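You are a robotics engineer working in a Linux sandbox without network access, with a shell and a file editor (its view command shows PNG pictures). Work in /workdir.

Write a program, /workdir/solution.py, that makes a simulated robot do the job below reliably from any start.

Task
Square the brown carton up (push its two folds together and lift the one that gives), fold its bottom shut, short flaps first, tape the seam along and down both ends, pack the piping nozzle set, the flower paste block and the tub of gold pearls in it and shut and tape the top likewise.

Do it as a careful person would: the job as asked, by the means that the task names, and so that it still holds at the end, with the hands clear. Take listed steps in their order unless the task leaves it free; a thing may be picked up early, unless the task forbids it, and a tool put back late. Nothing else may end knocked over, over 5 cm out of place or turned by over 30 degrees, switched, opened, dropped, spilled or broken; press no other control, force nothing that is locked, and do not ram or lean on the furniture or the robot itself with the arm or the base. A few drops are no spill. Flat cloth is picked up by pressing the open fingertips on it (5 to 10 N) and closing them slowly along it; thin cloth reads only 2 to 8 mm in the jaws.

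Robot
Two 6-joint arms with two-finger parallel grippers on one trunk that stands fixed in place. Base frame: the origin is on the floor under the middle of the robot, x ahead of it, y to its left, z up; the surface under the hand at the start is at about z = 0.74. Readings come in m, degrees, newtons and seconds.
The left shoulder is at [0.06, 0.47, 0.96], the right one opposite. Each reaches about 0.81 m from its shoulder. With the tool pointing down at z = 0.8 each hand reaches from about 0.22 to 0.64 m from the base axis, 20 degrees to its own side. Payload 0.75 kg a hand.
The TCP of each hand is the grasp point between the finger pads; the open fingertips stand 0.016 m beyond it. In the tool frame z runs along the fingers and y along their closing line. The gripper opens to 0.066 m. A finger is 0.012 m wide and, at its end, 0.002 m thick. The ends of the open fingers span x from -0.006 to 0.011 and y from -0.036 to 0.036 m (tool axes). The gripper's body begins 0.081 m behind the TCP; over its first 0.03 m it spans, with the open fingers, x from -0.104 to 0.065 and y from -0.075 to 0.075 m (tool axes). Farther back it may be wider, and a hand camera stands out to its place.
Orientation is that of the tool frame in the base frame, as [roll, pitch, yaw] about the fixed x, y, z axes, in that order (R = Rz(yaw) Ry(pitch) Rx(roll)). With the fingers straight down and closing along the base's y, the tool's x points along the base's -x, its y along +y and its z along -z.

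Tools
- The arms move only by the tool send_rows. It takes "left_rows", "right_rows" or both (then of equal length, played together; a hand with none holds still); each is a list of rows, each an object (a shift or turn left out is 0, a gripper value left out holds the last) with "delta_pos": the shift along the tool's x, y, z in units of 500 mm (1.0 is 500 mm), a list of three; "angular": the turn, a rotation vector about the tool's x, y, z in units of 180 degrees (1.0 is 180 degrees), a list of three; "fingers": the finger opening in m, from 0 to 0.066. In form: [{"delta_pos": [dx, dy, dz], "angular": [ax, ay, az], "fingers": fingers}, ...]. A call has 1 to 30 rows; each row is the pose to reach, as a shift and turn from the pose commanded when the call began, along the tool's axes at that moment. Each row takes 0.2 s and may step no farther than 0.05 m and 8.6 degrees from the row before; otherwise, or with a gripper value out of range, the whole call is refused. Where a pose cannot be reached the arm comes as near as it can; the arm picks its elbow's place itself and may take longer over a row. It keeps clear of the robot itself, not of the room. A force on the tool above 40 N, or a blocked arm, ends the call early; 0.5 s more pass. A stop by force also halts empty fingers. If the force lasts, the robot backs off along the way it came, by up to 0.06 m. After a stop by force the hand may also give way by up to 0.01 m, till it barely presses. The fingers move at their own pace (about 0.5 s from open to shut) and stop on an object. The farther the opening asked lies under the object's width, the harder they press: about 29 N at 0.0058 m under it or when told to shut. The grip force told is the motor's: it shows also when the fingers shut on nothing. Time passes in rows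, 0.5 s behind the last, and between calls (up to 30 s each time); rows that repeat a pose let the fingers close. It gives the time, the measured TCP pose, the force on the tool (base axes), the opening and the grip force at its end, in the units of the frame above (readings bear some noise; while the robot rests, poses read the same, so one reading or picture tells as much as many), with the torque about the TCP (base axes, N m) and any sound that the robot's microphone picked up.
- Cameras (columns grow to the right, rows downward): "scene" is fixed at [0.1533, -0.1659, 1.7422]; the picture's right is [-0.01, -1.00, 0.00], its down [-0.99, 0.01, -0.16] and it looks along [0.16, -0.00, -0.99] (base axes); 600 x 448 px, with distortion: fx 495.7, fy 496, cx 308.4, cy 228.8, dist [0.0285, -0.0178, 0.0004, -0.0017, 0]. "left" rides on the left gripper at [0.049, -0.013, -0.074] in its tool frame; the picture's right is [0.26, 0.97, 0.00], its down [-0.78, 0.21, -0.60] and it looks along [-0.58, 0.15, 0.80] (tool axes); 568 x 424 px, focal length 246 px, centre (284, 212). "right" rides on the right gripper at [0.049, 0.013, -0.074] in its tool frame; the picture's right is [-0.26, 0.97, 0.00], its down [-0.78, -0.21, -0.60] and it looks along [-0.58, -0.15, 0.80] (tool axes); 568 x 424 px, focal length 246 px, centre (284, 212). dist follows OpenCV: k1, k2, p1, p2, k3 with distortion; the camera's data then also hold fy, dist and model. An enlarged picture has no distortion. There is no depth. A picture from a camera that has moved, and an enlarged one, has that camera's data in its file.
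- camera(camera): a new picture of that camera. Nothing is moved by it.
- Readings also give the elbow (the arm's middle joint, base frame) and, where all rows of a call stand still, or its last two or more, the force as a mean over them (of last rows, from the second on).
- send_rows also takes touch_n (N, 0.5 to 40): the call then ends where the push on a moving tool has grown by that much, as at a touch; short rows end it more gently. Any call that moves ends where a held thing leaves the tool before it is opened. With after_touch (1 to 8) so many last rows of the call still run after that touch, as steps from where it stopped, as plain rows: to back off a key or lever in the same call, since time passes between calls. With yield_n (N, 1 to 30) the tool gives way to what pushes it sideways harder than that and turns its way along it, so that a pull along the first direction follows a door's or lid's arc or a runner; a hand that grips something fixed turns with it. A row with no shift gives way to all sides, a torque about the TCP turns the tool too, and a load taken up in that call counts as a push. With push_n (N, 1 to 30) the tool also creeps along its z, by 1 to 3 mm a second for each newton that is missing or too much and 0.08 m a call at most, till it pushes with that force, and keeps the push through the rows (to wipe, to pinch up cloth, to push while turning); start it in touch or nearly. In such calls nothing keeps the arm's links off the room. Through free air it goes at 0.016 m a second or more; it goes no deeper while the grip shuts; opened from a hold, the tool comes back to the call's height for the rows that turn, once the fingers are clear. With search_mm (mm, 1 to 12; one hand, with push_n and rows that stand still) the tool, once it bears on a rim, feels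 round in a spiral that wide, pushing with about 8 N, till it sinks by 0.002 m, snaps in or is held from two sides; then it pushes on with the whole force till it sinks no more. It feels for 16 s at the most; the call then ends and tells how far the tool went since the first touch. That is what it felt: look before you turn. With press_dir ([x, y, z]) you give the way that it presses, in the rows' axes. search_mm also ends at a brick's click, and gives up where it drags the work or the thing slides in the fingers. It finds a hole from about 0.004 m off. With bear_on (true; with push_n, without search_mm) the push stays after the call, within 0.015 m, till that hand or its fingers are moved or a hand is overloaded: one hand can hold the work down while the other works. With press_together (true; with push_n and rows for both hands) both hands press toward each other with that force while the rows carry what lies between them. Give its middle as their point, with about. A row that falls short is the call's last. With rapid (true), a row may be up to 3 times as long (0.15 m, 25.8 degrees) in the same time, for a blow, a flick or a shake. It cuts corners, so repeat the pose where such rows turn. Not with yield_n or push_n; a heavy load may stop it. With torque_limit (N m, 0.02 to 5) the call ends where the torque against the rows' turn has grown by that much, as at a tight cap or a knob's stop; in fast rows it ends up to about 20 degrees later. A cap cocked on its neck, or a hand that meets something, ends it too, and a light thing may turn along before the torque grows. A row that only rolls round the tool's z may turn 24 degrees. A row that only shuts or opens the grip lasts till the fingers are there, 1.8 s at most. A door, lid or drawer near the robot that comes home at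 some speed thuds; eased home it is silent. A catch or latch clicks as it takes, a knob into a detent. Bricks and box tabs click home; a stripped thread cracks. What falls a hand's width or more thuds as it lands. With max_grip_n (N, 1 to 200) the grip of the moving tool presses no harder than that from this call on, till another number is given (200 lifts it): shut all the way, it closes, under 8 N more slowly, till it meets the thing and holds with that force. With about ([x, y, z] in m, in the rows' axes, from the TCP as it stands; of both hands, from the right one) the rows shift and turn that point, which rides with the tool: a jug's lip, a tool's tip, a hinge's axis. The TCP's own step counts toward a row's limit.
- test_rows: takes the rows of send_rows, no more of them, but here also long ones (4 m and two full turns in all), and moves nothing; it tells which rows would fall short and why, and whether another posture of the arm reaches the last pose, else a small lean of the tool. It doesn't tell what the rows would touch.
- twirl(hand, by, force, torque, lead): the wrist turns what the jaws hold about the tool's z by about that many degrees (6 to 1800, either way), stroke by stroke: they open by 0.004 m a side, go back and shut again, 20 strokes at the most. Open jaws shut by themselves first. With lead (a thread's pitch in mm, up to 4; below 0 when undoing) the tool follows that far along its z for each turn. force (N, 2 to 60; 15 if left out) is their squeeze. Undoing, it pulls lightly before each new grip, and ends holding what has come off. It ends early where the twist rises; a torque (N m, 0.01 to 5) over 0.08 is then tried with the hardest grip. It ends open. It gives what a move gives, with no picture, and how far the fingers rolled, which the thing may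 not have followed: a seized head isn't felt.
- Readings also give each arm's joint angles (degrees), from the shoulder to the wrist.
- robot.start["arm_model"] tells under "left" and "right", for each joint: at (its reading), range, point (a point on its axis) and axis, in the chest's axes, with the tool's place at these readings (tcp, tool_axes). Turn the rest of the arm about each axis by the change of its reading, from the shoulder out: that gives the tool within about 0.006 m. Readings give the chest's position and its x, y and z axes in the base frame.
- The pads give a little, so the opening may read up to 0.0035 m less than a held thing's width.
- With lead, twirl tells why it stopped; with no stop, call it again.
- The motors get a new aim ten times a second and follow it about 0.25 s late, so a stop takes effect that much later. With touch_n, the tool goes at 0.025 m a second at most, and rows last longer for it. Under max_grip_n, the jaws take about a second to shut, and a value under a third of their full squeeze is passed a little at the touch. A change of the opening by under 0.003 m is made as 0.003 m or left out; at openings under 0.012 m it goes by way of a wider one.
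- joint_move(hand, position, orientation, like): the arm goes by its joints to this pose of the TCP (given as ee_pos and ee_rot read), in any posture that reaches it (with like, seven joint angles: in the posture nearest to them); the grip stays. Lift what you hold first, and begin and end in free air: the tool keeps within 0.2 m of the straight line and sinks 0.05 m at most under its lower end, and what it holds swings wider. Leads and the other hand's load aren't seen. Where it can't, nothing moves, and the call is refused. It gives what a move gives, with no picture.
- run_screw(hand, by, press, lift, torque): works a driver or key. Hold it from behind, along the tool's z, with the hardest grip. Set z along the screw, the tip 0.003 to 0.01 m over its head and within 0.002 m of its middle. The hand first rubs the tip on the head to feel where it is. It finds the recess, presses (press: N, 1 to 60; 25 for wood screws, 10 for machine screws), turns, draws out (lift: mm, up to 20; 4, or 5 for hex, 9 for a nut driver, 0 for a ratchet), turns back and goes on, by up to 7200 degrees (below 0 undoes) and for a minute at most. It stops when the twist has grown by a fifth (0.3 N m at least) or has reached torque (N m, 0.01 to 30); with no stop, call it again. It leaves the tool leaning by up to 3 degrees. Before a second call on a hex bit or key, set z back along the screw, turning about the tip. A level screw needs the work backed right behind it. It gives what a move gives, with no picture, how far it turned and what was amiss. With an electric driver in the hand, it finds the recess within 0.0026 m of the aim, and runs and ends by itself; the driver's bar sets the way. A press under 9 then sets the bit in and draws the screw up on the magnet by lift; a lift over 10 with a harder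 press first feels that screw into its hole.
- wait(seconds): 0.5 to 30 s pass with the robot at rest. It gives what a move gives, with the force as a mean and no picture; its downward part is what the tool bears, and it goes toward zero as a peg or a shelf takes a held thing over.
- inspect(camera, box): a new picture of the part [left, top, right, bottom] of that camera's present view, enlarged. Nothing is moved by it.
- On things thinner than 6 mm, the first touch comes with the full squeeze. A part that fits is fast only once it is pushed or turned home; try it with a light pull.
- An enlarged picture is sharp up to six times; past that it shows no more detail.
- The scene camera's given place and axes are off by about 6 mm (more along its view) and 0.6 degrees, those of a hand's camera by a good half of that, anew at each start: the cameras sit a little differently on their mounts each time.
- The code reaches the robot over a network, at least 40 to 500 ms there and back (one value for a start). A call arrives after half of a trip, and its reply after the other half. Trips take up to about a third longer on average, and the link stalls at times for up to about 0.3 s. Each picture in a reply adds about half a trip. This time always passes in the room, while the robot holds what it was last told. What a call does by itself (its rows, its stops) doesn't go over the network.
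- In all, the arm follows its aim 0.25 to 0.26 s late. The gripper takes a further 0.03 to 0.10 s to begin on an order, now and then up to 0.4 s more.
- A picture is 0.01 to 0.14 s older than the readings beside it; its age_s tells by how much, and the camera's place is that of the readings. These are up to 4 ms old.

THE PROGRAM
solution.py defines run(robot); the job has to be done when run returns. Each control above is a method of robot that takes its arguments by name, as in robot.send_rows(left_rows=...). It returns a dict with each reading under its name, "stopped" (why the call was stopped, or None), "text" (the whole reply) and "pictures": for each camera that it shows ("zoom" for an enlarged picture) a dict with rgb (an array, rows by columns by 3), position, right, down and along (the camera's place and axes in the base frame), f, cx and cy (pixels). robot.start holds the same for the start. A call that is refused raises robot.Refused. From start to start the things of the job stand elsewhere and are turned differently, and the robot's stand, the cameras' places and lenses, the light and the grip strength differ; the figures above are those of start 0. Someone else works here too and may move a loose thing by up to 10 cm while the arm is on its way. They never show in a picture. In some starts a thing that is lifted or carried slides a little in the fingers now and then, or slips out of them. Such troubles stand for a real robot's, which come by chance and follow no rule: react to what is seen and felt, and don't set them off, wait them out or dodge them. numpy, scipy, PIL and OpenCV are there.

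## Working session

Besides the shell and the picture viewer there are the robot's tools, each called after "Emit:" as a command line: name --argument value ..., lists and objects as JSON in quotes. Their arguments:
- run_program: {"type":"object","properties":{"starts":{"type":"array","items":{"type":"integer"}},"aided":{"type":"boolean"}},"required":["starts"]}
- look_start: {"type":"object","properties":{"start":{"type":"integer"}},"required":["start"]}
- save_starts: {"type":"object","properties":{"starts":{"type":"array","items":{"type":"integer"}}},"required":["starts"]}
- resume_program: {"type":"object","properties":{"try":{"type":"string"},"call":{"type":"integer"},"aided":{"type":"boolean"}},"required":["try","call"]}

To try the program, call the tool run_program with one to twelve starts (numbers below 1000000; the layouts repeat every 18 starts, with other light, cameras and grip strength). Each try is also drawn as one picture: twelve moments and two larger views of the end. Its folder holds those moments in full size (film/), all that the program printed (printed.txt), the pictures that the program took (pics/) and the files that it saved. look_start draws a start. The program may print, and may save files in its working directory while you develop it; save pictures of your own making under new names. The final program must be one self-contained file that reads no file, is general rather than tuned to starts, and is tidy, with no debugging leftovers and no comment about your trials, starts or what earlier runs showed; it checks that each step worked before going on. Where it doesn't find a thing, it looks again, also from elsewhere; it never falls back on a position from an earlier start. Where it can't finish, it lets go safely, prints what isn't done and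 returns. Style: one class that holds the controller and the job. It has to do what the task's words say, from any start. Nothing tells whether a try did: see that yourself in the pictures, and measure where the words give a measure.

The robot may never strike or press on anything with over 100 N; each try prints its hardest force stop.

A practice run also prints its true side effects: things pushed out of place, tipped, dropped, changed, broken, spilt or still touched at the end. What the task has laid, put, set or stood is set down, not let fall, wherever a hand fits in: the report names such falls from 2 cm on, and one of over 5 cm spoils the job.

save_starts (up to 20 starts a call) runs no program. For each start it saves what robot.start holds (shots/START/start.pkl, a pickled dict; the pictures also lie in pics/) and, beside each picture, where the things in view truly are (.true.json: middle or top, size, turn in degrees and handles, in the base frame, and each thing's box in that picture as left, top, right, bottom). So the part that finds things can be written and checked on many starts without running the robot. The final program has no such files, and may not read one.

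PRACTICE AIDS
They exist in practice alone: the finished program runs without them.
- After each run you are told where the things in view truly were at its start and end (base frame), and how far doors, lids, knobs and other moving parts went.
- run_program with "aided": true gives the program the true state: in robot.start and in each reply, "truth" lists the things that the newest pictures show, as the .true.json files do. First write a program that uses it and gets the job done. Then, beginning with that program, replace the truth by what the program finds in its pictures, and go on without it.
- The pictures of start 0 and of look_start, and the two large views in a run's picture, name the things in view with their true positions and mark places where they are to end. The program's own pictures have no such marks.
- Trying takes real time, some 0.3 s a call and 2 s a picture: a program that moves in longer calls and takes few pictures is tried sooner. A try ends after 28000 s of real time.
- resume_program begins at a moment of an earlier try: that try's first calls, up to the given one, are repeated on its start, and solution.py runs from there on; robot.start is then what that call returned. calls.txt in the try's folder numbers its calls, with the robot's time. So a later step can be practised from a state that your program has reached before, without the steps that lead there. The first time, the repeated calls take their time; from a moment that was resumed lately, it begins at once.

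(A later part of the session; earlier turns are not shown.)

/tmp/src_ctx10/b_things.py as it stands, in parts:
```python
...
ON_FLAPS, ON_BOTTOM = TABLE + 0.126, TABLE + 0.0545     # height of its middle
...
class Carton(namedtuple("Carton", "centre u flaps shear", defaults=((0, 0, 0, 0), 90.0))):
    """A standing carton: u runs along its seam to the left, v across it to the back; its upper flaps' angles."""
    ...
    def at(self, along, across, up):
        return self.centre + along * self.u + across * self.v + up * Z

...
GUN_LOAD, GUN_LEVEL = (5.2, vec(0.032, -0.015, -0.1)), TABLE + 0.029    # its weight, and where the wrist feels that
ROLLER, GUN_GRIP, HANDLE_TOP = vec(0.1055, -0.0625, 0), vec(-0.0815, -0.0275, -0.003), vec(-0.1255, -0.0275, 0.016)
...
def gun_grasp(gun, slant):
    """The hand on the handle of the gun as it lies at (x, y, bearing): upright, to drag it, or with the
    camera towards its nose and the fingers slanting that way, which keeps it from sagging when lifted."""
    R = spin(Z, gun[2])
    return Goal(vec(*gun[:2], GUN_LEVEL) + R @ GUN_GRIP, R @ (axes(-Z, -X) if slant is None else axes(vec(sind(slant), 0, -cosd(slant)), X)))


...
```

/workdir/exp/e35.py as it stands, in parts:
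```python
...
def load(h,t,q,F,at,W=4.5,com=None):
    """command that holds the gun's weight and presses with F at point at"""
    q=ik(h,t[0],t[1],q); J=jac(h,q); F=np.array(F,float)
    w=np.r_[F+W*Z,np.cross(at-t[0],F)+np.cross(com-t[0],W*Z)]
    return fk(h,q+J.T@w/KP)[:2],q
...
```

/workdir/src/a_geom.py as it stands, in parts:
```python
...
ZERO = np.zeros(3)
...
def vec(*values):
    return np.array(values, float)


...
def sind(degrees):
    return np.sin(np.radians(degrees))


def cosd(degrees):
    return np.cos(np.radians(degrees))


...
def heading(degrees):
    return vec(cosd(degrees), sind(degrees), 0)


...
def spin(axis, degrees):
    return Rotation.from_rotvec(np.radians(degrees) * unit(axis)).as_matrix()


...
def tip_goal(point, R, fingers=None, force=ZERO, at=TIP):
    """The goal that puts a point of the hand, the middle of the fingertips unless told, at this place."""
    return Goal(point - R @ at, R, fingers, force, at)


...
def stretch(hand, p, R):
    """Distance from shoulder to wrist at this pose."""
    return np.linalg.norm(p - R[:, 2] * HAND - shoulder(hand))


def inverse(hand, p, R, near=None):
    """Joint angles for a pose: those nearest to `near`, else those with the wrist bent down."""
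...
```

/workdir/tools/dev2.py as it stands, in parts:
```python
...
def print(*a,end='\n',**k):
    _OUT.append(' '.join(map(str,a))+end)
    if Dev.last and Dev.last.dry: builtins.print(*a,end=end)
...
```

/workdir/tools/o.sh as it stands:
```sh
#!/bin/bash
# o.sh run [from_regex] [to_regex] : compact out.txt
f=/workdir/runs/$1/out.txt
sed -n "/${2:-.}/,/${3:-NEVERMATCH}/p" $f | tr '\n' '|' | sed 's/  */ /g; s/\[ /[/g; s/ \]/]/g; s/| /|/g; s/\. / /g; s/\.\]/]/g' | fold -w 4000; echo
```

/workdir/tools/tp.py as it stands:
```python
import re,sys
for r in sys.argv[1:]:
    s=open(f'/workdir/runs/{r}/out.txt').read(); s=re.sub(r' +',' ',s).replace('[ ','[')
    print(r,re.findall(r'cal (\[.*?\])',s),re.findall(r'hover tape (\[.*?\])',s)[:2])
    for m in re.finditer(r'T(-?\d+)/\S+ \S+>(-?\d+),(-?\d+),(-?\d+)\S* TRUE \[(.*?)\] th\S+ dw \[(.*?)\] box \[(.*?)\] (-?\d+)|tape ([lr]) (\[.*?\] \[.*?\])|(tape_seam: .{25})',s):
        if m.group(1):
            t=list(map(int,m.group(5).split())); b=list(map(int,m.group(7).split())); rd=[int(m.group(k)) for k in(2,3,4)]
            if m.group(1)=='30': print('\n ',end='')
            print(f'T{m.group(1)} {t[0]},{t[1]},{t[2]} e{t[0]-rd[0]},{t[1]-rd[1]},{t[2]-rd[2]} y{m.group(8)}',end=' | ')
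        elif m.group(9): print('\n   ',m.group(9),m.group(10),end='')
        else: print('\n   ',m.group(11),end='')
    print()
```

```bash
cd /workdir && ls runs | grep 058; python3 tools/tp.py 058_start0 058_start3 058_start7 058_start8 058_start13; tools/o.sh 058_start0 "MARK 5shut" | head -c 5000
```

```text
058_start0
058_start13
058_start3
058_start5
058_start7
058_start8
058_start0 ['[-1. -6. -1.]'] ['[-12 -8 -1]', '[-10 -10 -1]']

 T30 -120,-3,9 e0,2,5 y1 | T24 -54,-7,66 e11,-2,11 y1 | T-22 95,-10,64 e5,-10,5 y1 | T-55 122,-13,23 e4,-10,3 y1 | T-45 123,-19,-4 e16,-13,1 y4 | 
    l [5 5 5 5 5 5 4 4 4] [14 12 12 13 0 0 0 0]
    r [6 6 6 6 6 6 6 6 6] [23 19 17 15 15 15 15 0]
 T30 -119,-6,12 e8,-3,8 y1 | T24 -64,-8,64 e15,-3,9 y1 | T-22 120,-15,54 e20,-14,-7 y1 | T-55 120,-11,-5 e10,-5,-3 y1 | T-45 120,-13,-29 e12,-8,-1 y2 | 
    tape_seam: the tape was not laid dow
 T30 -120,-7,10 e7,-1,8 y1 | T24 -68,-5,64 e13,0,10 y1 | T-22 116,-13,56 e21,-11,-3 y1 | T-55 121,-10,-5 e12,-4,-2 y1 | T-45 123,-12,-31 e16,-7,-1 y2 | 
    tape_seam: the tape was not laid dow
 T30 -119,-8,12 e14,-2,14 y1 | T24 -64,4,64 e17,11,12 y1 | T-22 121,-17,52 e12,-11,3 y1 | T-55 121,-12,-21 e8,-6,1 y1 | T-45 124,-15,-35 e21,-17,-1 y4 | 
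    tape_seam: the tape was not laid dow
058_start3 ['[2. 1. 1.]'] ['[1 -1 0]', '[1 0 0]']

 T30 -118,-5,9 e5,0,3 y-1 | T24 -60,-4,63 e8,1,5 y0 | T-22 98,-7,63 e7,-5,-1 y0 | T-55 121,-10,29 e7,-6,-4 y0 | T-45 122,-13,-1 e15,-7,-2 y4 | 
    l [5 5 5 5 5 5 5 4 4] [15 15 14 15 15 15 10 0]
    r [7 7 7 7 7 7 7 7 7] [15 16 17 19 21 23 23 4]
 T30 -118,-4,12 e4,1,6 y0 | T24 -64,-5,64 e10,0,10 y0 | T-22 102,-6,63 e9,-6,4 y0 | T-55 121,-10,7 e9,-5,1 y0 | T-45 123,-23,-23 e13,-18,2 y1 | 
    l [5 5 5 5 6 6 5 5 5] [14 11 9 7 4 3 1 0]
    r [7 7 7 8 8 8 8 8 8] [26 26 26 25 26 26 26 25]
058_start7 ['[-0. 3. 0.]'] ['[1 2 1]', '[1 1 0]']

 T30 -119,-19,-9 e-4,-1,1 y-1 | T24 -51,-8,65 e6,-5,6 y0 | T-22 97,-4,63 e3,-2,2 y0 | T-55 122,-5,27 e7,1,-6 y0 | T-45 120,-4,-7 e7,1,-4 y0 | 
    l [3 3 3 3 3 3 3 3 2] [18 18 17 18 18 18 14 0]
    r [4 4 4 4 4 4 4 0 0] [9 7 0 0 0 0 0 0]
    tape_seam: the tape does not cover t
 T30 -119,-4,2 e4,1,-4 y0 | 
    tape_seam: stopped in row 4 (right h
 T30 -119,-26,-4 e-2,6,4 y-1 | T24 -52,-11,66 e8,-6,13 y-3 | T-22 89,-20,65 e-2,-16,3 y-3 | T-55 121,-19,30 e2,-15,-4 y-2 | T-45 124,-16,-2 e17,-10,-3 y5 | 
    tape_seam: the tape was not laid dow
058_start8 ['[3. 2. -0.]'] ['[6 0 0]', '[5 -2 -1]']

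 T30 -119,-2,2 e0,3,-2 y0 | T24 -66,-3,65 e7,2,2 y0 | T-22 91,4,64 e-1,6,1 y0 | T-55 122,3,26 e4,9,-5 y0 | T-45 123,-2,-5 e5,6,-3 y1 | 
    l [5 5 5 5 5 5 5 5 4] [18 18 18 18 18 17 14 0]
    r [6 6 6 6 6 6 6 6 6] [26 27 28 26 24 21 1 0]
058_start13 ['[3. 3. 0.]'] ['[5 -1 0]']

 T30 -120,-5,8 e0,-3,3 y1 | T24 -67,-6,65 e9,-1,7 y1 | T-22 95,6,63 e5,6,0 y1 | T-55 121,10,27 e2,16,-7 y1 | T-45 120,8,-5 e3,13,-7 y1 | 
    l [5 5 5 5 5 5 4 4 4] [15 15 15 14 14 14 14 0]
    r [7 7 7 7 7 7 7 8 8] [16 16 16 18 19 20 6 0]
MARK 5shut 489 t954|491 box [332 -92] g50 err [0 -5 2] -0.7 sh90/89 [90 90 90 90] s0.94 BB90 BT90 FB90 FT90 LB90 LT90 RB90 RT90|494 hover tape [-10 -10 -1] 1.9|501 held [0 18 1] [4 3 -64] 1.9|502 held [-1 -1 0] [-3 5 3] 2.1|508 felt 9 |509 T30/3/0 -128,4>-129,-4,2o21.9 !rip |510 T30/4.5/0 -128,4>-126,-5,5o22.1 !rip |511 T30/5.5/0 -128,4>-127,-3,4o22.7 TRUE [-119 -6 12] th29 dw [0 -1 -1] box [3 3 -2] 1 !rip -128,18>-129,-7,17o23.0 !rip -128,26>-129,-7,27o23.0 -128,34>-130,-8,34o23.2 !rip |516 T30/3.5/0 -128,42>-91,-4,66o21.9 522 felt 15 !rip |523 T27/1.5/5 -89,60>-86,-4,58o21.6 !rip |524 T24/2/8 -82,58>-79,-5,55o21.9 TRUE [-64 -8 64] th26 dw [0 -1 -3] box [3 3 -2] 1 !rip, rip |526 T10/2/8 -40,55>-31,-6,56o21.9 |527 T10/0/8 -40,56>-34,-6,55 !rip |530 T2/1.5/8 -5,56>3,-5,57o22.1 !rip |531 T-7/1.5/8 30,57>36,0,60o21.9 !rip |532 T-14/1.5/8 60,60>67,0,61o21.9 !rip |533 T-22/1.5/8 85,61>100,-1,61o21.6 TRUE [120 -15 54] th-17 dw [1 -2 -3] box [3 3 -2] 1 |535 T-38/0.5/6 92,61>110,-9,44o21.6 |536 T-55/0.5/6 99,44>115,-6,22o21.6 |537 T-55/0/5.5 106,22>118,-6,2 |538 T-55/0/0 118,-2>120,-1,-4 543 felt 9 |544 T-55/-3/0 112,-4>111,-4,-3o21.9 !snap, rip |545 T-55/-4.5/0 112,-4>112,-5,-6o22.7 |546 T-55/-5.5/0 112,-4>110,-6,-2o22.7 TRUE [120 -11 -5] th-53 dw [0 1 -2] box [2 3 -2] 1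 112,-16>110,-6,-8o22.7 !rip 112,-28>110,-5,-15o22.7 112,-42>108,-2,-15o22.7 |551 T-45/-4.5/0 112,-42>108,-5,-28o22.7 TRUE [120 -13 -29] th-46 dw [-2 0 -2] box [-1 4 -2] 2 |553 T-38/-4.5/0 112,-42>117,-4,-26o22.7 |554 T-31/-4.5/0 112,-42>125,-2,-24o22.7 |555 T-24/-4.5/0 112,-42>132,0,-20o22.7 !snap tape_seam: the tape was not laid down the far end and cut|568 box [336 -92] g52 err [0 -5 2] -0.3 sh91/89 [90 90 90 90] s0.88 BB90 BT90 FT90 LT90 RT90|572 box [337 -92] g52 err [1 -5 2] -1.0 sh91/89 [90 90 90 90] s0.91 BB90 BT90 FT90 LT90 RT90|574 hover tape [-11 -11 -2] 1.8|581 held [1 17 1] [0 3 -61] 2.1|582 held [-2 1 0] [-2 3 -1] 2.1|588 felt 8 |589 T30/3/0 -128,4>-126,-4,6o21.6 !rip |590 T30/4.5/0 -128,4>-126,-5,5o21.9 !rip |591 T30/5.5/0 -128,4>-127,-6,2o22.7 TRUE [-120 -7 10] th29 dw [0 0 -1] box [3 3 -2] 1 !rip -128,18>-129,-8,17o23.0 !rip -128,26>-128,-8,27o23.0 -128,34>-128,-7,37o23.0 !rip |596 T30/3.5/0 -128,42>-93,-2,62o21.9 602 felt 16 !rip |603 T27/1.5/5 -91,59>-89,-3,57o21.6 !rip |604 T24/2/8 -85,57>-81,-5,54o21.9 TRUE [-68 -5 64] th26 dw [0 0 -2] box [3 3 -2] 1 !rip, rip |606 T10/2/8 -40,54>-30,-6,55o21.9 |607 T10/0/8 -40,55>-35,-7,55 !rip |610 T2/1.5/8 -5,55>2,-7,55o21.9 !rip |611 T-7/1.5/8 30,55>37,-2,58o21.9 !rip |612 T-14/1.5/8 60,58>68,-2,59o21.6 !rip |613 T-22/1.5/8 85,59>95,-2,59o21.6 TRUE [116 -13 56] th-17 dw [-1 -1 -3] box [3 3 -2] 1 |615 T-38/0.5/6 92,59>110,-9,43o21.6 |616 T-55/0.5/6 99,43>115,-7,21o21.6 |617 T-55/0/5.5 106,21>118,-6,3 |618 T-55/0/0 118,-3>120,-1,-5 623 felt 9 |624 T-55/-3/0 110,-5>110,-4,-5o21.9 !snap, rip |625 T-55/-4.5/0 110,-5>112,-5,-7o22.7 |626 T-55/-5.5/0 110,-5>109,-6,-3o22.7 TRUE [121 -10 -5] th-52 dw [-1 1 -3] box [2 3 -2] 1 110,-17>108,-6,-9o22.7 !rip 110,-29>108,-6,-18o22.7 110,-43>107,-3,-18o22.7 |631 T-45/-4.5/0 110,-43>107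,-5,-30o22.7 TRUE [123 -12 -31] th-45 dw [-2 0 -3] box [-1 4 -2] 2 |633 T-38/-4.5/0 110,-43>116,-4,-28o22.7 |634 T-31/-4.5/0 110,-43>123,-2,-26o22.7 |635 T-24/-4.5/0 110,-43>132,1,-22o22.7 !snap tape_seam: the tape was not laid down the far end and cut|648 box [342 -94] g54 err [0 -5 2] -0.2 sh90/89 [90 90 90 90] s0.88 BB90 BT90 FT90 LT90 RT90|652 box [342 -93] g54 err [0 -4 2] -0.6 sh91/89 [90 90 90 90] s0.89 BB90 BT90 FT90 LT90 RT90|654 hover tape [-10 -10 -1] 1.9|661 held [0 11 2] [12 7 -43] 1.8|662 held [-4 0 -0] [-2 2 -1] 2.1|668 felt 7 |669 T30/3/0 -130,4>-130,-4,3o21.9 !rip |670 T30/4.5/0 -130,4>-129,-5,3o22.4 !rip |671 T30/5.5/0 -130,4>-133,-6,-2o23.5 TRUE [-119 -8 12] th30 dw [1 -1 -4] box [3 3 -2] 1 !rip -130,18>-131,-8,19o23.5 !rip -130,26>-134,-7,24o23.8 -130,34>-97,-3,66o22.4 682 felt 17 !rip |683 T27/1.5/5 -95,58>-91,-4,56o21.6 !rip |684 T24/2/8 -87,56>-81,-7,52o21.9 TRUE [-64 4 64] 
th28 dw [3 3 -4] box [3 3 -2] 1 !rip, rip |686 T10/2/8 -40,52>-28,-5,54o21.9 |687 T10/0/8 -40,54>-32,-8,52 !rip |690 T2/1.5/8 -5,54>6,-8,54o22.4 !rip |691 T-7/1.5/8 30,54>41,-3,57o22.4 !rip |692 T-14/1.5/8 60,57>69,-1,59o21.9 !rip |693 T-22/1.5/8 85,59>109,-6,49o21.6 TRUE [121 -17 52] th-16 dw [1 -1 -2] box [3 3 -2] 1 |695 T-38/0.5/6 92,49>110,-8,32o21.6 !snap |696 T-55/0.5/6 99,32>117,-8,7o21.6 |697 T-55/0/5.5 106,7>119,-7,-13 |698 T-55/0/0 119,-17>120,-1,-16 704 felt 12 |705 T-55/-3/0 109,-19>108,-4,-17o21.9 !rip |706 T-55/-4.5/0 109,-19>110,-6,-20o22.7 |707 T-55/-5.5/0 109,-19>113,-6,-22o23.5 TRUE [121 -12 -21] th-51 dw [4 0 -1] box [1 4 -2] 1 109,-31>109,-3,-17o23.5 109,-43>108,-2,-17o23.5 109,-57>102,4,-11o22.7 |712 T-45/-4.5/0 109,-57>103,2,-34o22.7 TRUE [124 -15 -35] th-46 dw [0 -2 -3] box [-5 9 -2] 4 |714 T-38/-4.5/0 109,-57>111,-1,-34o22.4 |715 T-31/-4.5/0 109,-57>123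,0,-34o22.4 |716 T-24/-4.5/0 109,-57>137,3,-31o22.7 !snap tape_seam: the tape was not laid down the far end an
```

```bash
cd /workdir && cat > tools/bx.py <<'E'
import re,sys
for r in sys.argv[1:]:
    s=open(f'/workdir/runs/{r}/out.txt').read(); s=re.sub(r' +',' ',s).replace('[ ','[')
    print(r,end=': ')
    for m in re.finditer(r'(\d+) box \[(.*?)\] g(-?\d+) err.*? s(\d\.\d\d)|MARK (\w+)|(\w+: .{18})',s):
        print(f'{m.group(2).replace(" ",",")},g{m.group(3)}' + (f'(s{m.group(4)})' if float(m.group(4))<0.7 else '') if m.group(1) else '\n  M'+m.group(5) if m.group(5) else '<'+m.group(6)+'>',end=' ')
    print()
E
python3 tools/bx.py 058_start0 058_start3 058_start7 058_start8 058_start13 | cut -c1-330
```

```text
058_start0: 
  M1 
  M1tube 329,-65,g47(s0.64) 
  M2 329,-65,g47(s0.69) 328,-60,g50 328,-60,g50 319,-55,g50 319,-54,g50(s0.63) 323,-52,g51 324,-52,g59 
  M2shut 322,-51,g59 328,-48,g63 328,-48,g63 
  M3 328,-48,g63 343,-7,g87 329,-3,g89 
  M4 329,-3,g89 330,53,g49 330,53,g49 330,53,g49 330,53,g49 <pack: stopped in row 5 (> 330,53,g49 
  M5 330,53,g49 334,-91,g41(s0.66) 335,-91,g41 326,-84,g43 326,-84,g43(s0.64) 327,-84,g43 332,-92,g50 
  M5shut 332,-92,g50 <tape_seam: the tape was not l> 336,-92,g52 337,-92,g52 <tape_seam: the tape was not l> 342,-94,g54 342,-93,g54 <tape_seam: the tape was not l> 
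058_start3: 
  M1 
  M1tube 334,-56,g49(s0.58) 
  M2 334,-56,g49(s0.59) 333,-48,g53(s0.61) 333,-49,g53 325,-46,g52 326,-45,g52(s0.52) 337,-39,g53(s0.51) <shut: stopped in row 2 (> 344,-31,g60(s0.50) 344,-32,g60(s0.52) 343,-28,g61 
  M2shut 343,-28,g62 352,-23,g67 352,-23,g67 
  M3 352,-23,g67 343,-8,g87 329,-5,g88(s0.65) 
  M4 328,-5,g88(s0.66) 332,50,g49(s0.59) 332,50,g49(s0.58) 332,50,g49(s0.60) 332,50,g48(s0.61) 
  M5 332,50,g48(s0.60) 349,-75,g44(s0.60) 349,-76,g44(s0.66) 340,-68,g47 341,-69,g47(s0.45) 341,-68,g47(s0.53) 343,-69,g53 
  M5shut 343,-69,g53 345,-70,g55 345,-70,g55 
  M6 
  M7 
058_start7: 
  M1 
  M1tube 366,-58,g49(s0.60) 
  M2 366,-58,g49(s0.51) 368,-51,g53 366,-50,g53(s0.58) 361,-47,g53 361,-47,g53(s0.67) 367,-44,g53(s0.61) <shut: stopped in row 2 (> 373,-37,g60(s0.59) 372,-38,g61(s0.51) 375,-36,g64 
  M2shut 376,-35,g64 377,-30,g67 377,-30,g67 <tape_seam: the tape does not > 377,-30,g67 377,-30,g66 <tape_seam: stopped in row 4 (> 377,-31,g66 <tape_seam: the tape was not l> 
058_start8: 
  M1 
  M1tube 327,-77,g45(s0.64) 
  M2 327,-77,g45(s0.65) 327,-77,g46(s0.67) 328,-76,g47 324,-75,g46(s0.66) 326,-74,g46(s0.54) 334,-71,g47(s0.45) 337,-72,g52(s0.55) 
  M2shut 335,-71,g53 340,-70,g56 339,-70,g56 
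  M3 339,-70,g56 345,-8,g85 338,-4,g85 
  M4 338,-4,g85 332,53,g49 332,53,g49 332,53,g49 332,53,g49 
  M5 332,53,g49 <carry_open: the flap is not in> 338,65,g51 <carry_open: the flap is not in> 343,74,g52 <carry_open: the flap is not in> 
058_start13: 
  M1 
  M1tube 336,-57,g49(s0.56) 
  M2 336,-57,g49(s0.60) 339,-55,g52(s0.62) 340,-53,g52 338,-49,g51 339,-50,g51(s0.44) 345,-50,g52(s0.61) 342,-47,g61(s0.63) 
  M2shut 342,-45,g62 343,-44,g64 343,-44,g64 
  M3 343,-44,g64(s0.69) 348,-8,g88 348,-6,g88 
  M4 349,-6,g88 333,52,g50(s0.69) 333,52,g50(s0.67) 333,52,g50(s0.66) 333,52,g50(s0.68) 
  M5 333,52,g50(s0.68) 347,-72,g46(s0.47) 348,-71,g46(s0.52) 341,-64,g47(s0.65) <shut: the carton is not > 343,-65,g47(s0.51) <shut: the carton is not > 343,-65,g47(s0.51) 343,-65,g47(s0.42) 341,-64,g47(s0.51) <shut: stopped in row 2 (> 
```

```bash
cd /workdir && tools/o.sh 058_start7 "MARK 2 " "MARK 2shut"; tools/o.sh 058_start13 "MARK 5 "
```

```text
MARK 2 127 t241|129 box [366 -58] g49 err [0 3 0] 1.0 sh85/86 [-2 0 -6 0] s0.51 BB-7|131 conf [0 0 0] 1.01 0.98|139 box [368 -51] g53 err [-2 2 0] 0.6 sh85/85 [-2 21 -7 0] s0.81 BB-7 LB21|141 conf [0 0 0] 0.80 0.68|145 box [366 -50] g53 err [-3 3 0] 0.4 sh84/85 [-2 23 -7 0] s0.58 BB-7 LB21|23/r59/d0/l2 36/r60/d0/l3 49/r59/d-2/l7 61/r57/d-5/l11 76/r56/d-5/l12 91/r54/d-3/l12 108/r54/d2/l10 120/r51/d4/l9 129/r51/d7/l10 134/r50/d12/l12 142/r49/d13/l13 147/r44/d12/l11 149/r43/d5/l15 153/r46/d3/l15 164 box [361 -47] g53 err [-1 3 -1] 0.7 sh92/92 [-3 93 -7 0] s0.70 BB-7 LB86|166 conf [0 0 0] 0.64 0.67|172 box [361 -47] g53 err [-2 3 -1] 0.8 sh92/92 [-3 93 -6 0] s0.67 BB-7 LB86|-4/r59/d0/l4 6/r59/d0/l10 10/r58/d0/l22 20/r59/d0/l28 39/r63/d0/l23 55/r64/d-1/l18 72/r64/d-1/l12 90/r64/d-1/l3 106/r59/d-1/l7 119/r52/d1/l11 129/r49/d2/l14 142/r45/d2/l16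 151/r45/d2/l18 156/r45/d2/l17 191 box [367 -44] g53 err [1 5 -3] -0.6 sh93/92 [-8 96 -4 95] s0.61 BB-8 LB86 RB95|-13/r58/d0/l4 0/r60/d-5/l3 6/r58/d-11/l5 14/r57/d-13/l7 24/r56/d-14/l9 36/r57/d-12/l12 56/r70/d2/l5 72/r71/d9/l3 72/r71/d5/l21 STOP 202 row 2 (right hand): the force on the tool passed its limit |shut: stopped in row 2 (right hand): the force on the tool passed its limit at 44 N (the readings are from after the stop)|tie l tie r 210 box [373 -37] g60 err [-4 2 0] 0.7 sh87/88 [-8 96 -8 95] s0.59 BB-7 FB37 LB88 RB95|212 conf [0 0 0] 0.55 0.56|216 box [372 -38] g61 err [-3 2 -1] 0.8 sh87/88 [-8 95 -8 95] s0.51 BB-7 FB37 LB88 RB95|-9/r61/d0/l2 7/r59/d0/l0 24/r60/d0/l1 40/r59/d0/l2 52/r58/d-3/l2 67/r58/d-4/l2 82/r60/d-4/l3 90/r61/d-2/l5 -10/r45/d0/l2 -3/r47/d-0/l8 3/r47/d-0/l15 11/r46/d-1/l21 18/r46/d-0/l29 25/r46/d-1/l36 36/r46/d-1/l40 54/r58/d1/l31 72/r62/d1/l16 89/r60/d1/l5 90/r59/d1/l15 240 box [375 -36] g64 err [-2 2 0] 0.7 sh87/87 [90 90 90 90] s0.93 BB90 FB90 LB90 RB95|MARK 2shut 241 t430|
MARK 5 384 t753|386 box [333 52] g50 err [4 4 2] 0.3 sh87/92 [-30 0 -12 0] s0.68 BB90 BT-13 FB90 FT-13 LB90 RB90|388 conf [0 0 0] 0.70 0.69|396 box [347 -72] g46 err [4 4 2] 0.1 sh87/92 [0 0 -1 0] s0.47 BB90 BT-3 FB90 LB90 RB90|398 conf [0 0 0] 0.59 0.57|402 box [348 -71] g46 err [5 5 2] -0.1 sh87/92 [0 0 -1 0] s0.52 BB90 BT-3 FB90 LB90 RB90|-2/r58/d0/l3 11/r58/d0/l6 26/r59/d0/l8 41/r61/d0/l9 54/r61/d0/l14 69/r61/d0/l13 82/r58/d0/l12 99/r54/d1/l10 114/r50/d0/l9 129/r48/d1/l6 137/r45/d1/l9 138/r45/d3/l19 138/r44/d7/l27 420 box [341 -64] g47 err [4 5 2] -0.0 sh87/92 [0 84 -1 1] s0.65 BB90 BT-3 FB90 LB90 RB90 RT80|422 conf [0 0 0] 0.69 0.70|shut: the carton is not seen|434 box [343 -65] g47 err [4 4 2] -0.1 sh87/92 [0 84 -1 1] s0.51 BB90 BT-3 FB90 FT-3 LB90 RB90 RT80|436 conf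 [0 0 0] 0.45 0.45|shut: the carton is not seen|446 box [343 -65] g47 err [4 4 2] -0.1 sh87/92 [0 84 -1 1] s0.51 BB90 BT-3 FB90 FT-3 LB90 RB90 RT80|448 conf [0 0 0] 0.47 0.46|452 box [343 -65] g47 err [4 4 2] 0.1 sh87/92 [0 84 1 1] s0.42 BB90 FB90 FT-3 LB90 RB90 RT80|-1/r58/d0/l2 7/r59/d0/l9 14/r58/d0/l18 27/r60/d0/l21 43/r62/d0/l19 59/r64/d0/l15 77/r64/d0/l9 92/r63/d0/l4 106/r58/d0/l10 121/r52/d0/l13 139/r46/d0/l12 143/r46/d0/l20 143/r46/d0/l29 144/r46/d-0/l38 471 box [341 -64] g47 err [3 5 2] 0.1 sh87/92 [1 84 1 87] s0.51 BB90 FB90 FT-3 LB90 LT84 RB90 RT80|-5/r58/d-2/l3 1/r58/d-11/l5 10/r58/d-13/l8 18/r57/d-15/l12 28/r57/d-16/l17 35/r59/d-17/l23 63/r69/d3/l9 76/r71/d10/l7 STOP 481 row 2 (right hand): the force on the tool passed its limit |shut: stopped in row 2 (right hand): the force on the tool passed its limit at 50 N (the readings are from after the stop)|FAIL Setback('stopped in row 2 (right hand): the force on the tool passed its limit at 50 N (the readings are from after the stop)') ['attempt:1039', 'shut:1521', 'fold_long:1486', 'press_flap:1455', 'go:960']|
```

```bash
cd /workdir && cat tools/env2.py | head -40; cat > tools/reach.py <<'E'
exec(open('/workdir/src/a_geom.py').read()); exec(open('/workdir/src/b_things.py').read())
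np.set_printoptions(precision=3,suppress=True,linewidth=200)
def heldf(sag):
    hold=gun_grasp(vec(0,0,0),35); R=hold.R.T@spin(Y,sag); 
    return hold.R.T@(vec(0,0,GUN_LEVEL)+GUN_GRIP-hold.p)-R@GUN_GRIP,R
def roller(box,held,along,up,tilt):
    nose, back = box.u * sind(tilt) - Z * cosd(tilt), -box.u * cosd(tilt) - Z * sind(tilt)
    R = np.column_stack([nose, back, np.cross(nose, back)]) @ held[1].T
    return tip_goal(box.at(along,0,up),R,None,ZERO,held[0]+held[1]@ROLLER)
if __name__=='__main__':
  for H in (ON_FLAPS,ON_BOTTOM):
   for sag in (0,17):
    print('H',H,'sag',sag)
    for x,y,g in ((.376,-.035,64),(.37,-.05,55),(.36,-.07,55),(.36,-.07,50),(.343,-.028,62),(.335,-.05,55),(.335,-.07,53)):
        box=Carton(vec(x,y,H),heading(g+90)); print(x,y,g,end=': ')
        for w in ((-.14,.085,24),(-.135,.004,30),(-.135,.004,20),(-.04,.066,10),(.068,.066,-55),(.12,.066,-55),(.125,0,-55),(.125,0,-24),(.15,.1,-25)):
            G=roller(box,heldf(sag),*w); q=np.degrees(inverse('right',G.p,G.R))
            print('%.3f/%d/%d'%(stretch('right',G.p,G.R),q[4],q[5]),end=' ')
        print()
E
python3 tools/reach.py
```

```text
import glob,json,pickle,os,sys
open('/tmp/allsrc.py','w').write(''.join(open(_f).read() for _f in sorted(glob.glob('/workdir/src/[a-y]_*.py')))); exec(compile(open('/tmp/allsrc.py').read(),'/tmp/allsrc.py','exec'))
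from PIL import Image
np.set_printoptions(precision=4,suppress=True,linewidth=220)
def mm(a): return np.round(np.asarray(a)*1e3).astype(int)
def loadpic(path):
    c=json.load(open(path.replace('.png','.json'))); c['rgb']=np.array(Image.open(path).convert('RGB')); return c
def loadview(path): return view_of(loadpic(path))
def loadlog(run): return pickle.load(open(f'/workdir/runs/{run}/log.pkl','rb'))
def truth_of(log):
    T={}
    for l in log:
        if l[1] in('camera','inspect'):
            for t in l[3] or []: T.setdefault(t['name'].replace('brown carton ',''),t)
    return T
def flat_world(c,yaw):
    u=heading(yaw+180); R=np.column_stack([u,Z,np.cross(u,Z)]); o=level(c)+(TABLE+CARD)*Z+R@(HALF_WIDTH*vec(-cosd(2),sind(2),0))
    return [b@R.T+o for b in carton_blocks(2)]
def draw(view,pix,col=(0,255,0),k=2,im=None):
    im=cv2.resize(view.rgb,None,fx=k,fy=k,interpolation=cv2.INTER_CUBIC) if im is None else im
    for p in pix:
        if np.isfinite(p).all(): cv2.circle(im,tuple(np.round(((p+.5)*k-.5)*8).astype(int)),10,col,-1,cv2.LINE_AA,3)
    return im
def save(ims,ncol=2,path='/workdir/out/m.png'):
    h=max(i.shape[0] for i in ims); w=max(i.shape[1] for i in ims); o=np.zeros((h*((len(ims)+ncol-1)//ncol),w*ncol,3),np.uint8)
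    for n,i in enumerate(ims): o[n//ncol*h:n//ncol*h+i.shape[0],n%ncol*w:n%ncol*w+i.shape[1]]=i
    Image.fromarray(o).save(path)
def shots(run):
    """(log entry, path) of each picture the program took"""
    L=[l for l in loadlog(run) if l[1] in('camera','inspect')]
    F=sorted((f for f in glob.glob(f'/workdir/runs/{run}/pics/*.png') if not os.path.basename(f).startswith('000')),key=lambda f:int(os.path.basename(f).split('_')[0]))
    return list(zip(L,F[len(F)-len(L):] if len(F)>len(L) else F))
def dview(d):
    v=true_view(loadview(d['file']),d['cam'],d['q'],d['E'][d['cam']])
    return blanked(v,[s for h in HANDS for s in arm_solids(h,d['arms'][h])]) if 'arms' in d else v
def data(): return pickle.load(open('/workdir/out/data.pkl','rb'))
def rect(v,c,ex,ey,hx,hy,res):
    a,b=np.meshgrid(np.arange(-hx,hx,res)+res/2,np.arange(hy,-hy,-res)-res/2)
    return np.nan_to_num(sample(v.rgb.astype(np.float32),project(v,c+a[...,None]*ex+b[...,None]*ey))).astype(np.uint8)
H 0.866 sag 0
0.376 -0.035 64: 0.592/74/-35 0.572/68/-46 0.549/60/-52 0.504/47/-44 0.455/54/40 0.480/60/38 0.463/59/50 0.435/33/45 0.496/48/26 
0.37 -0.05 55: 0.537/61/-42 0.512/58/-54 0.494/50/-57 0.468/38/-36 0.490/64/38 0.522/69/35 0.507/67/45 0.458/43/51 0.521/58/33 
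0.36 -0.07 55: 0.525/62/-45 0.499/59/-57 0.480/51/-60 0.452/39/-39 0.472/65/41 0.504/70/38 0.489/68/48 0.439/44/54 0.504/58/35 
0.36 -0.07 50: 0.500/57/-45 0.471/54/-59 0.455/46/-60 0.440/34/-31 0.499/69/38 0.534/75/35 0.520/72/44 0.460/49/55 0.525/63/37 
0.343 -0.028 62: 0.556/65/-41 0.532/61/-52 0.512/53/-56 0.479/41/-40 0.475/61/39 0.504/66/37 0.489/64/47 0.447/40/50 0.509/54/31 
0.335 -0.05 55: 0.508/58/-44 0.480/55/-58 0.463/47/-60 0.445/35/-33 0.493/68/39 0.527/73/35 0.513/71/45 0.456/47/54 0.521/61/36 
0.335 -0.07 53: 0.494/58/-46 0.465/55/-61 0.448/47/-62 0.431/35/-34 0.485/70/40 0.520/75/37 0.506/73/47 0.447/49/57 0.513/62/38 
H 0.866 sag 17
0.376 -0.035 64: 0.646/94/-26 0.624/91/-29 0.600/85/-32 0.559/70/-27 0.513/73/26 0.539/79/24 0.521/75/34 0.492/55/24 0.555/74/14 
0.37 -0.05 55: 0.593/87/-25 0.566/77/-36 0.548/69/-37 0.526/62/-21 0.549/83/24 0.580/90/20 0.565/85/30 0.515/63/31 0.579/83/19 
0.36 -0.07 55: 0.580/85/-29 0.553/76/-40 0.533/68/-40 0.510/61/-23 0.531/83/27 0.563/89/24 0.547/85/34 0.496/62/34 0.562/81/22 
0.36 -0.07 50: 0.557/78/-29 0.526/70/-40 0.510/63/-39 0.498/58/-17 0.558/88/25 0.592/96/18 0.577/91/29 0.517/67/36 0.583/87/22 
0.343 -0.028 62: 0.611/93/-22 0.586/82/-34 0.565/73/-37 0.536/65/-24 0.533/79/25 0.563/86/22 0.547/81/32 0.504/60/29 0.568/79/18 
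0.335 -0.05 55: 0.564/80/-29 0.535/72/-40 0.518/64/-39 0.503/59/-19 0.552/87/25 0.586/94/20 0.570/89/30 0.513/66/35 0.579/86/22 
0.335 -0.07 53: 0.550/78/-31 0.519/71/-42 0.502/63/-41 0.489/58/-19 0.544/87/27 0.579/94/22 0.563/90/32 0.503/66/38 0.570/85/25 
H 0.7945 sag 0
0.376 -0.035 64: 0.565/65/-48 0.557/63/-57 0.530/54/-64 0.470/38/-58 0.433/53/55 0.459/58/52 0.452/58/62 0.408/29/68 0.457/40/41 
0.37 -0.05 55: 0.508/54/-54 0.496/53/-66 0.473/45/-71 0.432/29/-53 0.469/62/51 0.502/67/47 0.497/66/56 0.432/39/68 0.484/50/46 
0.36 -0.07 55: 0.494/55/-57 0.482/55/-69 0.458/46/-74 0.415/30/-56 0.451/63/53 0.485/68/50 0.479/66/59 0.413/39/71 0.466/50/49 
0.36 -0.07 50: 0.468/50/-58 0.453/50/-73 0.431/41/-76 0.402/24/-50 0.479/67/50 0.515/72/46 0.510/70/54 0.435/44/70 0.489/55/49 
0.343 -0.028 62: 0.527/58/-53 0.516/57/-64 0.492/48/-69 0.443/32/-55 0.453/59/52 0.484/64/49 0.478/63/59 0.421/35/69 0.472/46/45 
0.335 -0.05 55: 0.476/52/-57 0.462/51/-71 0.440/42/-75 0.407/26/-51 0.473/66/51 0.508/70/47 0.503/69/55 0.431/43/70 0.484/54/49 
0.335 -0.07 53: 0.461/52/-60 0.446/52/-74 0.424/42/-78 0.391/25/-53 0.464/67/52 0.501/72/48 0.496/70/57 0.420/44/72 0.475/55/51 
H 0.7945 sag 17
0.376 -0.035 64: 0.617/89/-30 0.606/86/-34 0.578/72/-43 0.524/58/-35 0.490/68/37 0.517/74/35 0.508/71/44 0.463/45/35 0.515/62/23 
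0.37 -0.05 55: 0.562/74/-36 0.546/69/-45 0.523/59/-46 0.488/50/-27 0.527/78/35 0.560/84/31 0.552/81/39 0.486/54/41 0.541/71/29 
0.36 -0.07 55: 0.548/73/-39 0.533/68/-49 0.508/59/-49 0.471/49/-30 0.509/78/38 0.542/84/35 0.534/80/43 0.467/53/44 0.523/70/32 
0.36 -0.07 50: 0.523/68/-39 0.504/63/-50 0.483/54/-48 0.458/46/-24 0.536/83/36 0.572/90/30 0.565/86/38 0.488/58/46 0.545/75/33 
0.343 -0.028 62: 0.580/79/-34 0.567/73/-43 0.541/63/-46 0.498/53/-31 0.511/74/36 0.542/80/33 0.534/77/41 0.475/51/40 0.529/67/28 
0.335 -0.05 55: 0.531/69/-39 0.513/64/-49 0.491/55/-48 0.463/47/-25 0.530/81/36 0.566/88/31 0.558/84/39 0.484/57/45 0.541/73/32 
0.335 -0.07 53: 0.516/68/-41 0.498/63/-52 0.475/54/-51 0.448/46/-26 0.522/82/38 0.558/89/34 0.551/85/41 0.474/57/47 0.532/74/35 
```

```bash
cd /workdir && for r in 056_start10 058_start0 058_start3 058_start7 058_start8 058_start13; do echo -n "$r: "; grep -oE "held \[[^]]*\] \[[^]]*\] [0-9.]+" runs/$r/out.txt | sed 's/held //; s/  */ /g' | tr '\n' '|'; python3 - <<E
import pickle,numpy as np
L=pickle.load(open('runs/$r/log.pkl','rb'))
f=[l[3]['right_finger_force'] for l in L if l[1]=='send_rows' and 0.019<l[3]['right_opening']<0.025]
print(' grip',np.median(f))
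E
done; tools/o.sh 058_start7 "MARK 2shut" "tape_seam" | head -c 2500
```

```text
056_start10: [-1. 2. -0.] [ -6 -5 -21] 2.0|[1. 3. 0.] [ 2 0 -16] 2.1|[-0. 1. 0.] [ 3 4 -3] 2.2|[1. 3. 0.] [ 6 1 -15] 2.0|[-0. 11. -0.] [ 3 2 -36] 2.3| grip 33.0
058_start0: [0. 3. 1.] [ 5 3 -19] 2.4|[ 1. -1. 0.] [ 1 -1 5] 2.0|[-0. 15. -0.] [ 0 2 -47] 2.3|[ 0. 18. 1.] [ 4 3 -64] 1.9|[-1. -1. 0.] [-3 5 3] 2.1|[ 1. 17. 1.] [ 0 3 -61] 2.1|[-2. 1. 0.] [-2 3 -1] 2.1|[ 0. 11. 2.] [ 12 7 -43] 1.8|[-4. 0. -0.] [-2 2 -1] 2.1| grip 29.0
058_start3: [-0. 5. 0.] [ 5 2 -18] 2.1|[ 1. -0. -0.] [ 1 -1 2] 2.0|[ 1. 13. 1.] [ 3 4 -44] 2.2|[0. 3. 0.] [ 5 2 -14] 2.1|[ 0. -0. -0.] [1 0 2] 2.0|[-0. 15. 0.] [ -1 3 -51] 2.3| grip 33.0
058_start7: [-0. 18. 0.] [ -3 1 -64] 2.2|[-1. -1. 0.] [-1 3 7] 2.0|[ 1. 0. -1.] [ 4 -3 -4] 2.3|[ 0. 0. -0.] [ 0 -1 -7] 2.5|[ 0. -0. 0.] [-4 6 0] 2.1|[-1. 17. 0.] [ -2 1 -62] 2.3|[-1. -1. 0.] [1 4 7] 2.0| grip 33.0
058_start8: [ 1. 14. 0.] [ -1 2 -47] 2.1|[1. 1. 0.] [1 2 1] 2.0|[ 0. -1. -1.] [ 5 -3 -7] 2.5| grip 28.1
058_start13: [ 1. 12. 2.] [ 4 6 -46] 2.2|[1. 0. 0.] [-2 4 6] 2.0|[ 1. 4. -1.] [ 8 -4 -22] 2.4| grip 29.0
MARK 2shut 241 t430|243 box [376 -35] g64 err [-3 1 -1] 1.3 sh87/88 [90 90 90 90] s0.94 BB90 BT4 FB90 LB90 RB95|246 hover tape [1 2 1] 1.3|250 seek tape [4 4 1] 2.2|257 held [-0 18 0] [-3 1 -64] 2.2|258 held [-1 -1 0] [-1 3 7] 2.0|!rip, snap 262 felt 15 |263 T30/3/0 -122,4>-118,-14,2o21.8 |264 T30/4.5/0 -122,4>-116,-15,1o22.0 |265 T30/5.5/0 -122,4>-115,-18,-10o22.7 TRUE [-119 -19 -9] th26 dw [3 0 2] box [-1 0 1] -1 -122,18>-113,-26,12o22.7 -122,26>-111,-28,18o22.7 -122,34>-113,-29,19o22.9 -122,42>-112,-30,29o22.9 -122,50>-111,-33,36o22.9 |272 T30/3.5/0 -122,58>-111,-35,50o22.9 -122,66>-111,-36,51o22.9 -122,74>-103,-36,63o22.7 -122,82>-58,-31,78o21.8 277 felt 1 |278 T27/1.5/5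 -69,76>-64,-7,65o21.8 !rip |279 T24/2/8 -60,65>-57,-3,59o21.8 TRUE [-51 -8 65] th26 dw [1 0 -2] box [0 1 0] 0 !rip, rip |281 T10/2/8 -40,59>-30,-6,59o21.8 |282 T10/0/8 -40,59>-33,-6,58 !rip |285 T2/1.5/8 -5,59>2,-4,59o22.0 !rip |286 T-7/1.5/8 30,59>40,-5,61o22.0 !rip |287 T-14/1.5/8 60,61>72,-5,62o21.8 !rip |288 T-22/1.5/8 85,62>94,-2,61o21.8 TRUE [97 -4 63] th-21 dw [1 -2 0] box [-1 -3 0] 0 |290 T-38/0.5/6 92,61>99,0,61o21.8 |291 T-55/0.5/6 99,61>104,0,59o22.0 |292 T-55/0/5.5 106,59>104,-1,58 112,59>122,-1,48 118,53>130,-3,32 |295 T-55/0/0 130,35>132,-1,34 302 felt 14 |303 T-55/-3/0 118,33>115,-4,33o21.8 !rip |304 T-55/-4.5/0 118,33>113,-5,35o22.0 |305 T-55/-5.5/0 118,33>115,-6,33o22.4 TRUE [122 -5 27] th-51 dw [1 -1 -3] box [-1 -3 0] 0 118,21>115,-7,24o22.7 !rip 118,9>113,-7,15o22.7 118,-5>114,-6,0o22.7 |310 T-45/-4.5/0 118,-5>113,-5,-3o22.7 TRUE [120 -4 -7] th-44 dw [1 0 -2] box [-1 -2 0] 0 !snap |312 T-38/-4.5/0 118,-5>115,-4,-2o22.7 317 held [1 0 -1] [4 -3 -4] 2.3|323 box [377 -30] g67 err [-2 2 0] 0.9 sh88/88 [90 90 90 90] s0.82 BB90 FB90 LB91 RB94|325 tape l [3 3 3 3 3 3 3 3 2] [18 18 17 18 18 18 14 0]|327 tape r [4 4 4 4 4 4 4 0 0] [9 7 0 0 0 0 0 0]|329 box [377 -30] g67 err [-2 2 0] 0.9 sh88/88 [90 90 90 90] s0.83 BB90 FB90 LB91 RB94|tape_seam: the tape does not cover the seam and both ends|
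```

```bash
cd /workdir && cat > tools/lay.py <<'E'
import json,glob,numpy as np
for s in range(18):
    T={}
    for f in glob.glob(f'/workdir/shots/{s}/pics/*.true.json')+glob.glob(f'/workdir/shots/{s}/*.true.json'):
        d=json.load(open(f)); d=d if isinstance(d,list) else d.get('things',d)
        for t in d: T.setdefault(t['name'],t)
    l=T.get('carton leaflet'); a=np.radians(l['yaw']+90); c=np.array(l['centre'][:2])-0.0965*np.array([np.cos(a),np.sin(a)])
    g=T.get('red tape gun',{'centre':[0,0],'yaw':0})
    print(s,'depth %.3f'%(c[0]+(-0.2-c[1])/np.tan(np.radians(l['yaw']))),'leaf',np.round(c,3),l['yaw'],'gun',np.round(g['centre'][:2],2),round(g['yaw']))
E
python3 tools/lay.py; ls runs/058_start7/film runs/058_start7/*.png
```

```text
0 depth 0.543 leaf [ 0.544 -0.225] -90.0 gun [ 0.34 -0.55] 10
1 depth 0.601 leaf [ 0.602 -0.221] -87.0 gun [ 0.39 -0.44] 2
2 depth 0.604 leaf [ 0.609 -0.172] -99.0 gun [ 0.41 -0.52] 4
runs/058_start7/film.png

runs/058_start7/film:
00_0s.png
01_53s.png
02_74s.png
03_123s.png
04_166s.png
05_263s.png
06_383s.png
07_503s.png
08_558s.png
09_665s.png
10_714s.png
11_766s.pngTraceback (most recent call last):
  File "/workdir/tools/lay.py", line 7, in <module>
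    l=T.get('carton leaflet'); a=np.radians(l['yaw']+90); c=np.array(l['centre'][:2])-0.0965*np.array([np.cos(a),np.sin(a)])
                                            ~^^^^^^^
TypeError: 'NoneType' object is not subscriptable
```

```bash
cd /workdir && sed -i "s/l=T.get('carton leaflet'); /l=T.get('carton leaflet')\n    if not l: print(s,'?'); continue\n    /" tools/lay.py && python3 tools/lay.py
```

```text
0 depth 0.543 leaf [ 0.544 -0.225] -90.0 gun [ 0.34 -0.55] 10
1 depth 0.601 leaf [ 0.602 -0.221] -87.0 gun [ 0.39 -0.44] 2
2 depth 0.604 leaf [ 0.609 -0.172] -99.0 gun [ 0.41 -0.52] 4
3 ?
4 depth 0.579 leaf [ 0.586 -0.135] -96.0 gun [ 0.42 -0.48] -2
5 depth 0.543 leaf [ 0.544 -0.125] -90.0 gun [0 0] 0
6 depth 0.672 leaf [ 0.663 -0.153] -79.0 gun [ 0.46 -0.5 ] 16
7 depth 0.698 leaf [ 0.7   -0.209] -79.0 gun [ 0.5  -0.55] 14
8 depth 0.480 leaf [ 0.483 -0.121] -92.0 gun [ 0.34 -0.44] 1
9 depth 0.603 leaf [ 0.605 -0.303] -89.0 gun [ 0.39 -0.55] 13
10 depth 0.607 leaf [ 0.612 -0.065] -92.0 gun [ 0.39 -0.36] 20
11 depth 0.543 leaf [ 0.544 -0.175] -90.0 gun [ 0.34 -0.5 ] 10
12 depth 0.532 leaf [ 0.534 -0.133] -91.0 gun [ 0.35 -0.37] 22
13 depth 0.625 leaf [ 0.63  -0.258] -85.0 gun [ 0.43 -0.58] 14
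14 depth 0.613 leaf [ 0.609 -0.221] -101.0 gun [ 0.37 -0.51] 23
15 depth 0.631 leaf [ 0.642 -0.04 ] -94.0 gun [ 0.42 -0.37] 25
16 ?
17 depth 0.543 leaf [ 0.544 -0.175] -90.0 gun [ 0.34 -0.5 ] 10
```

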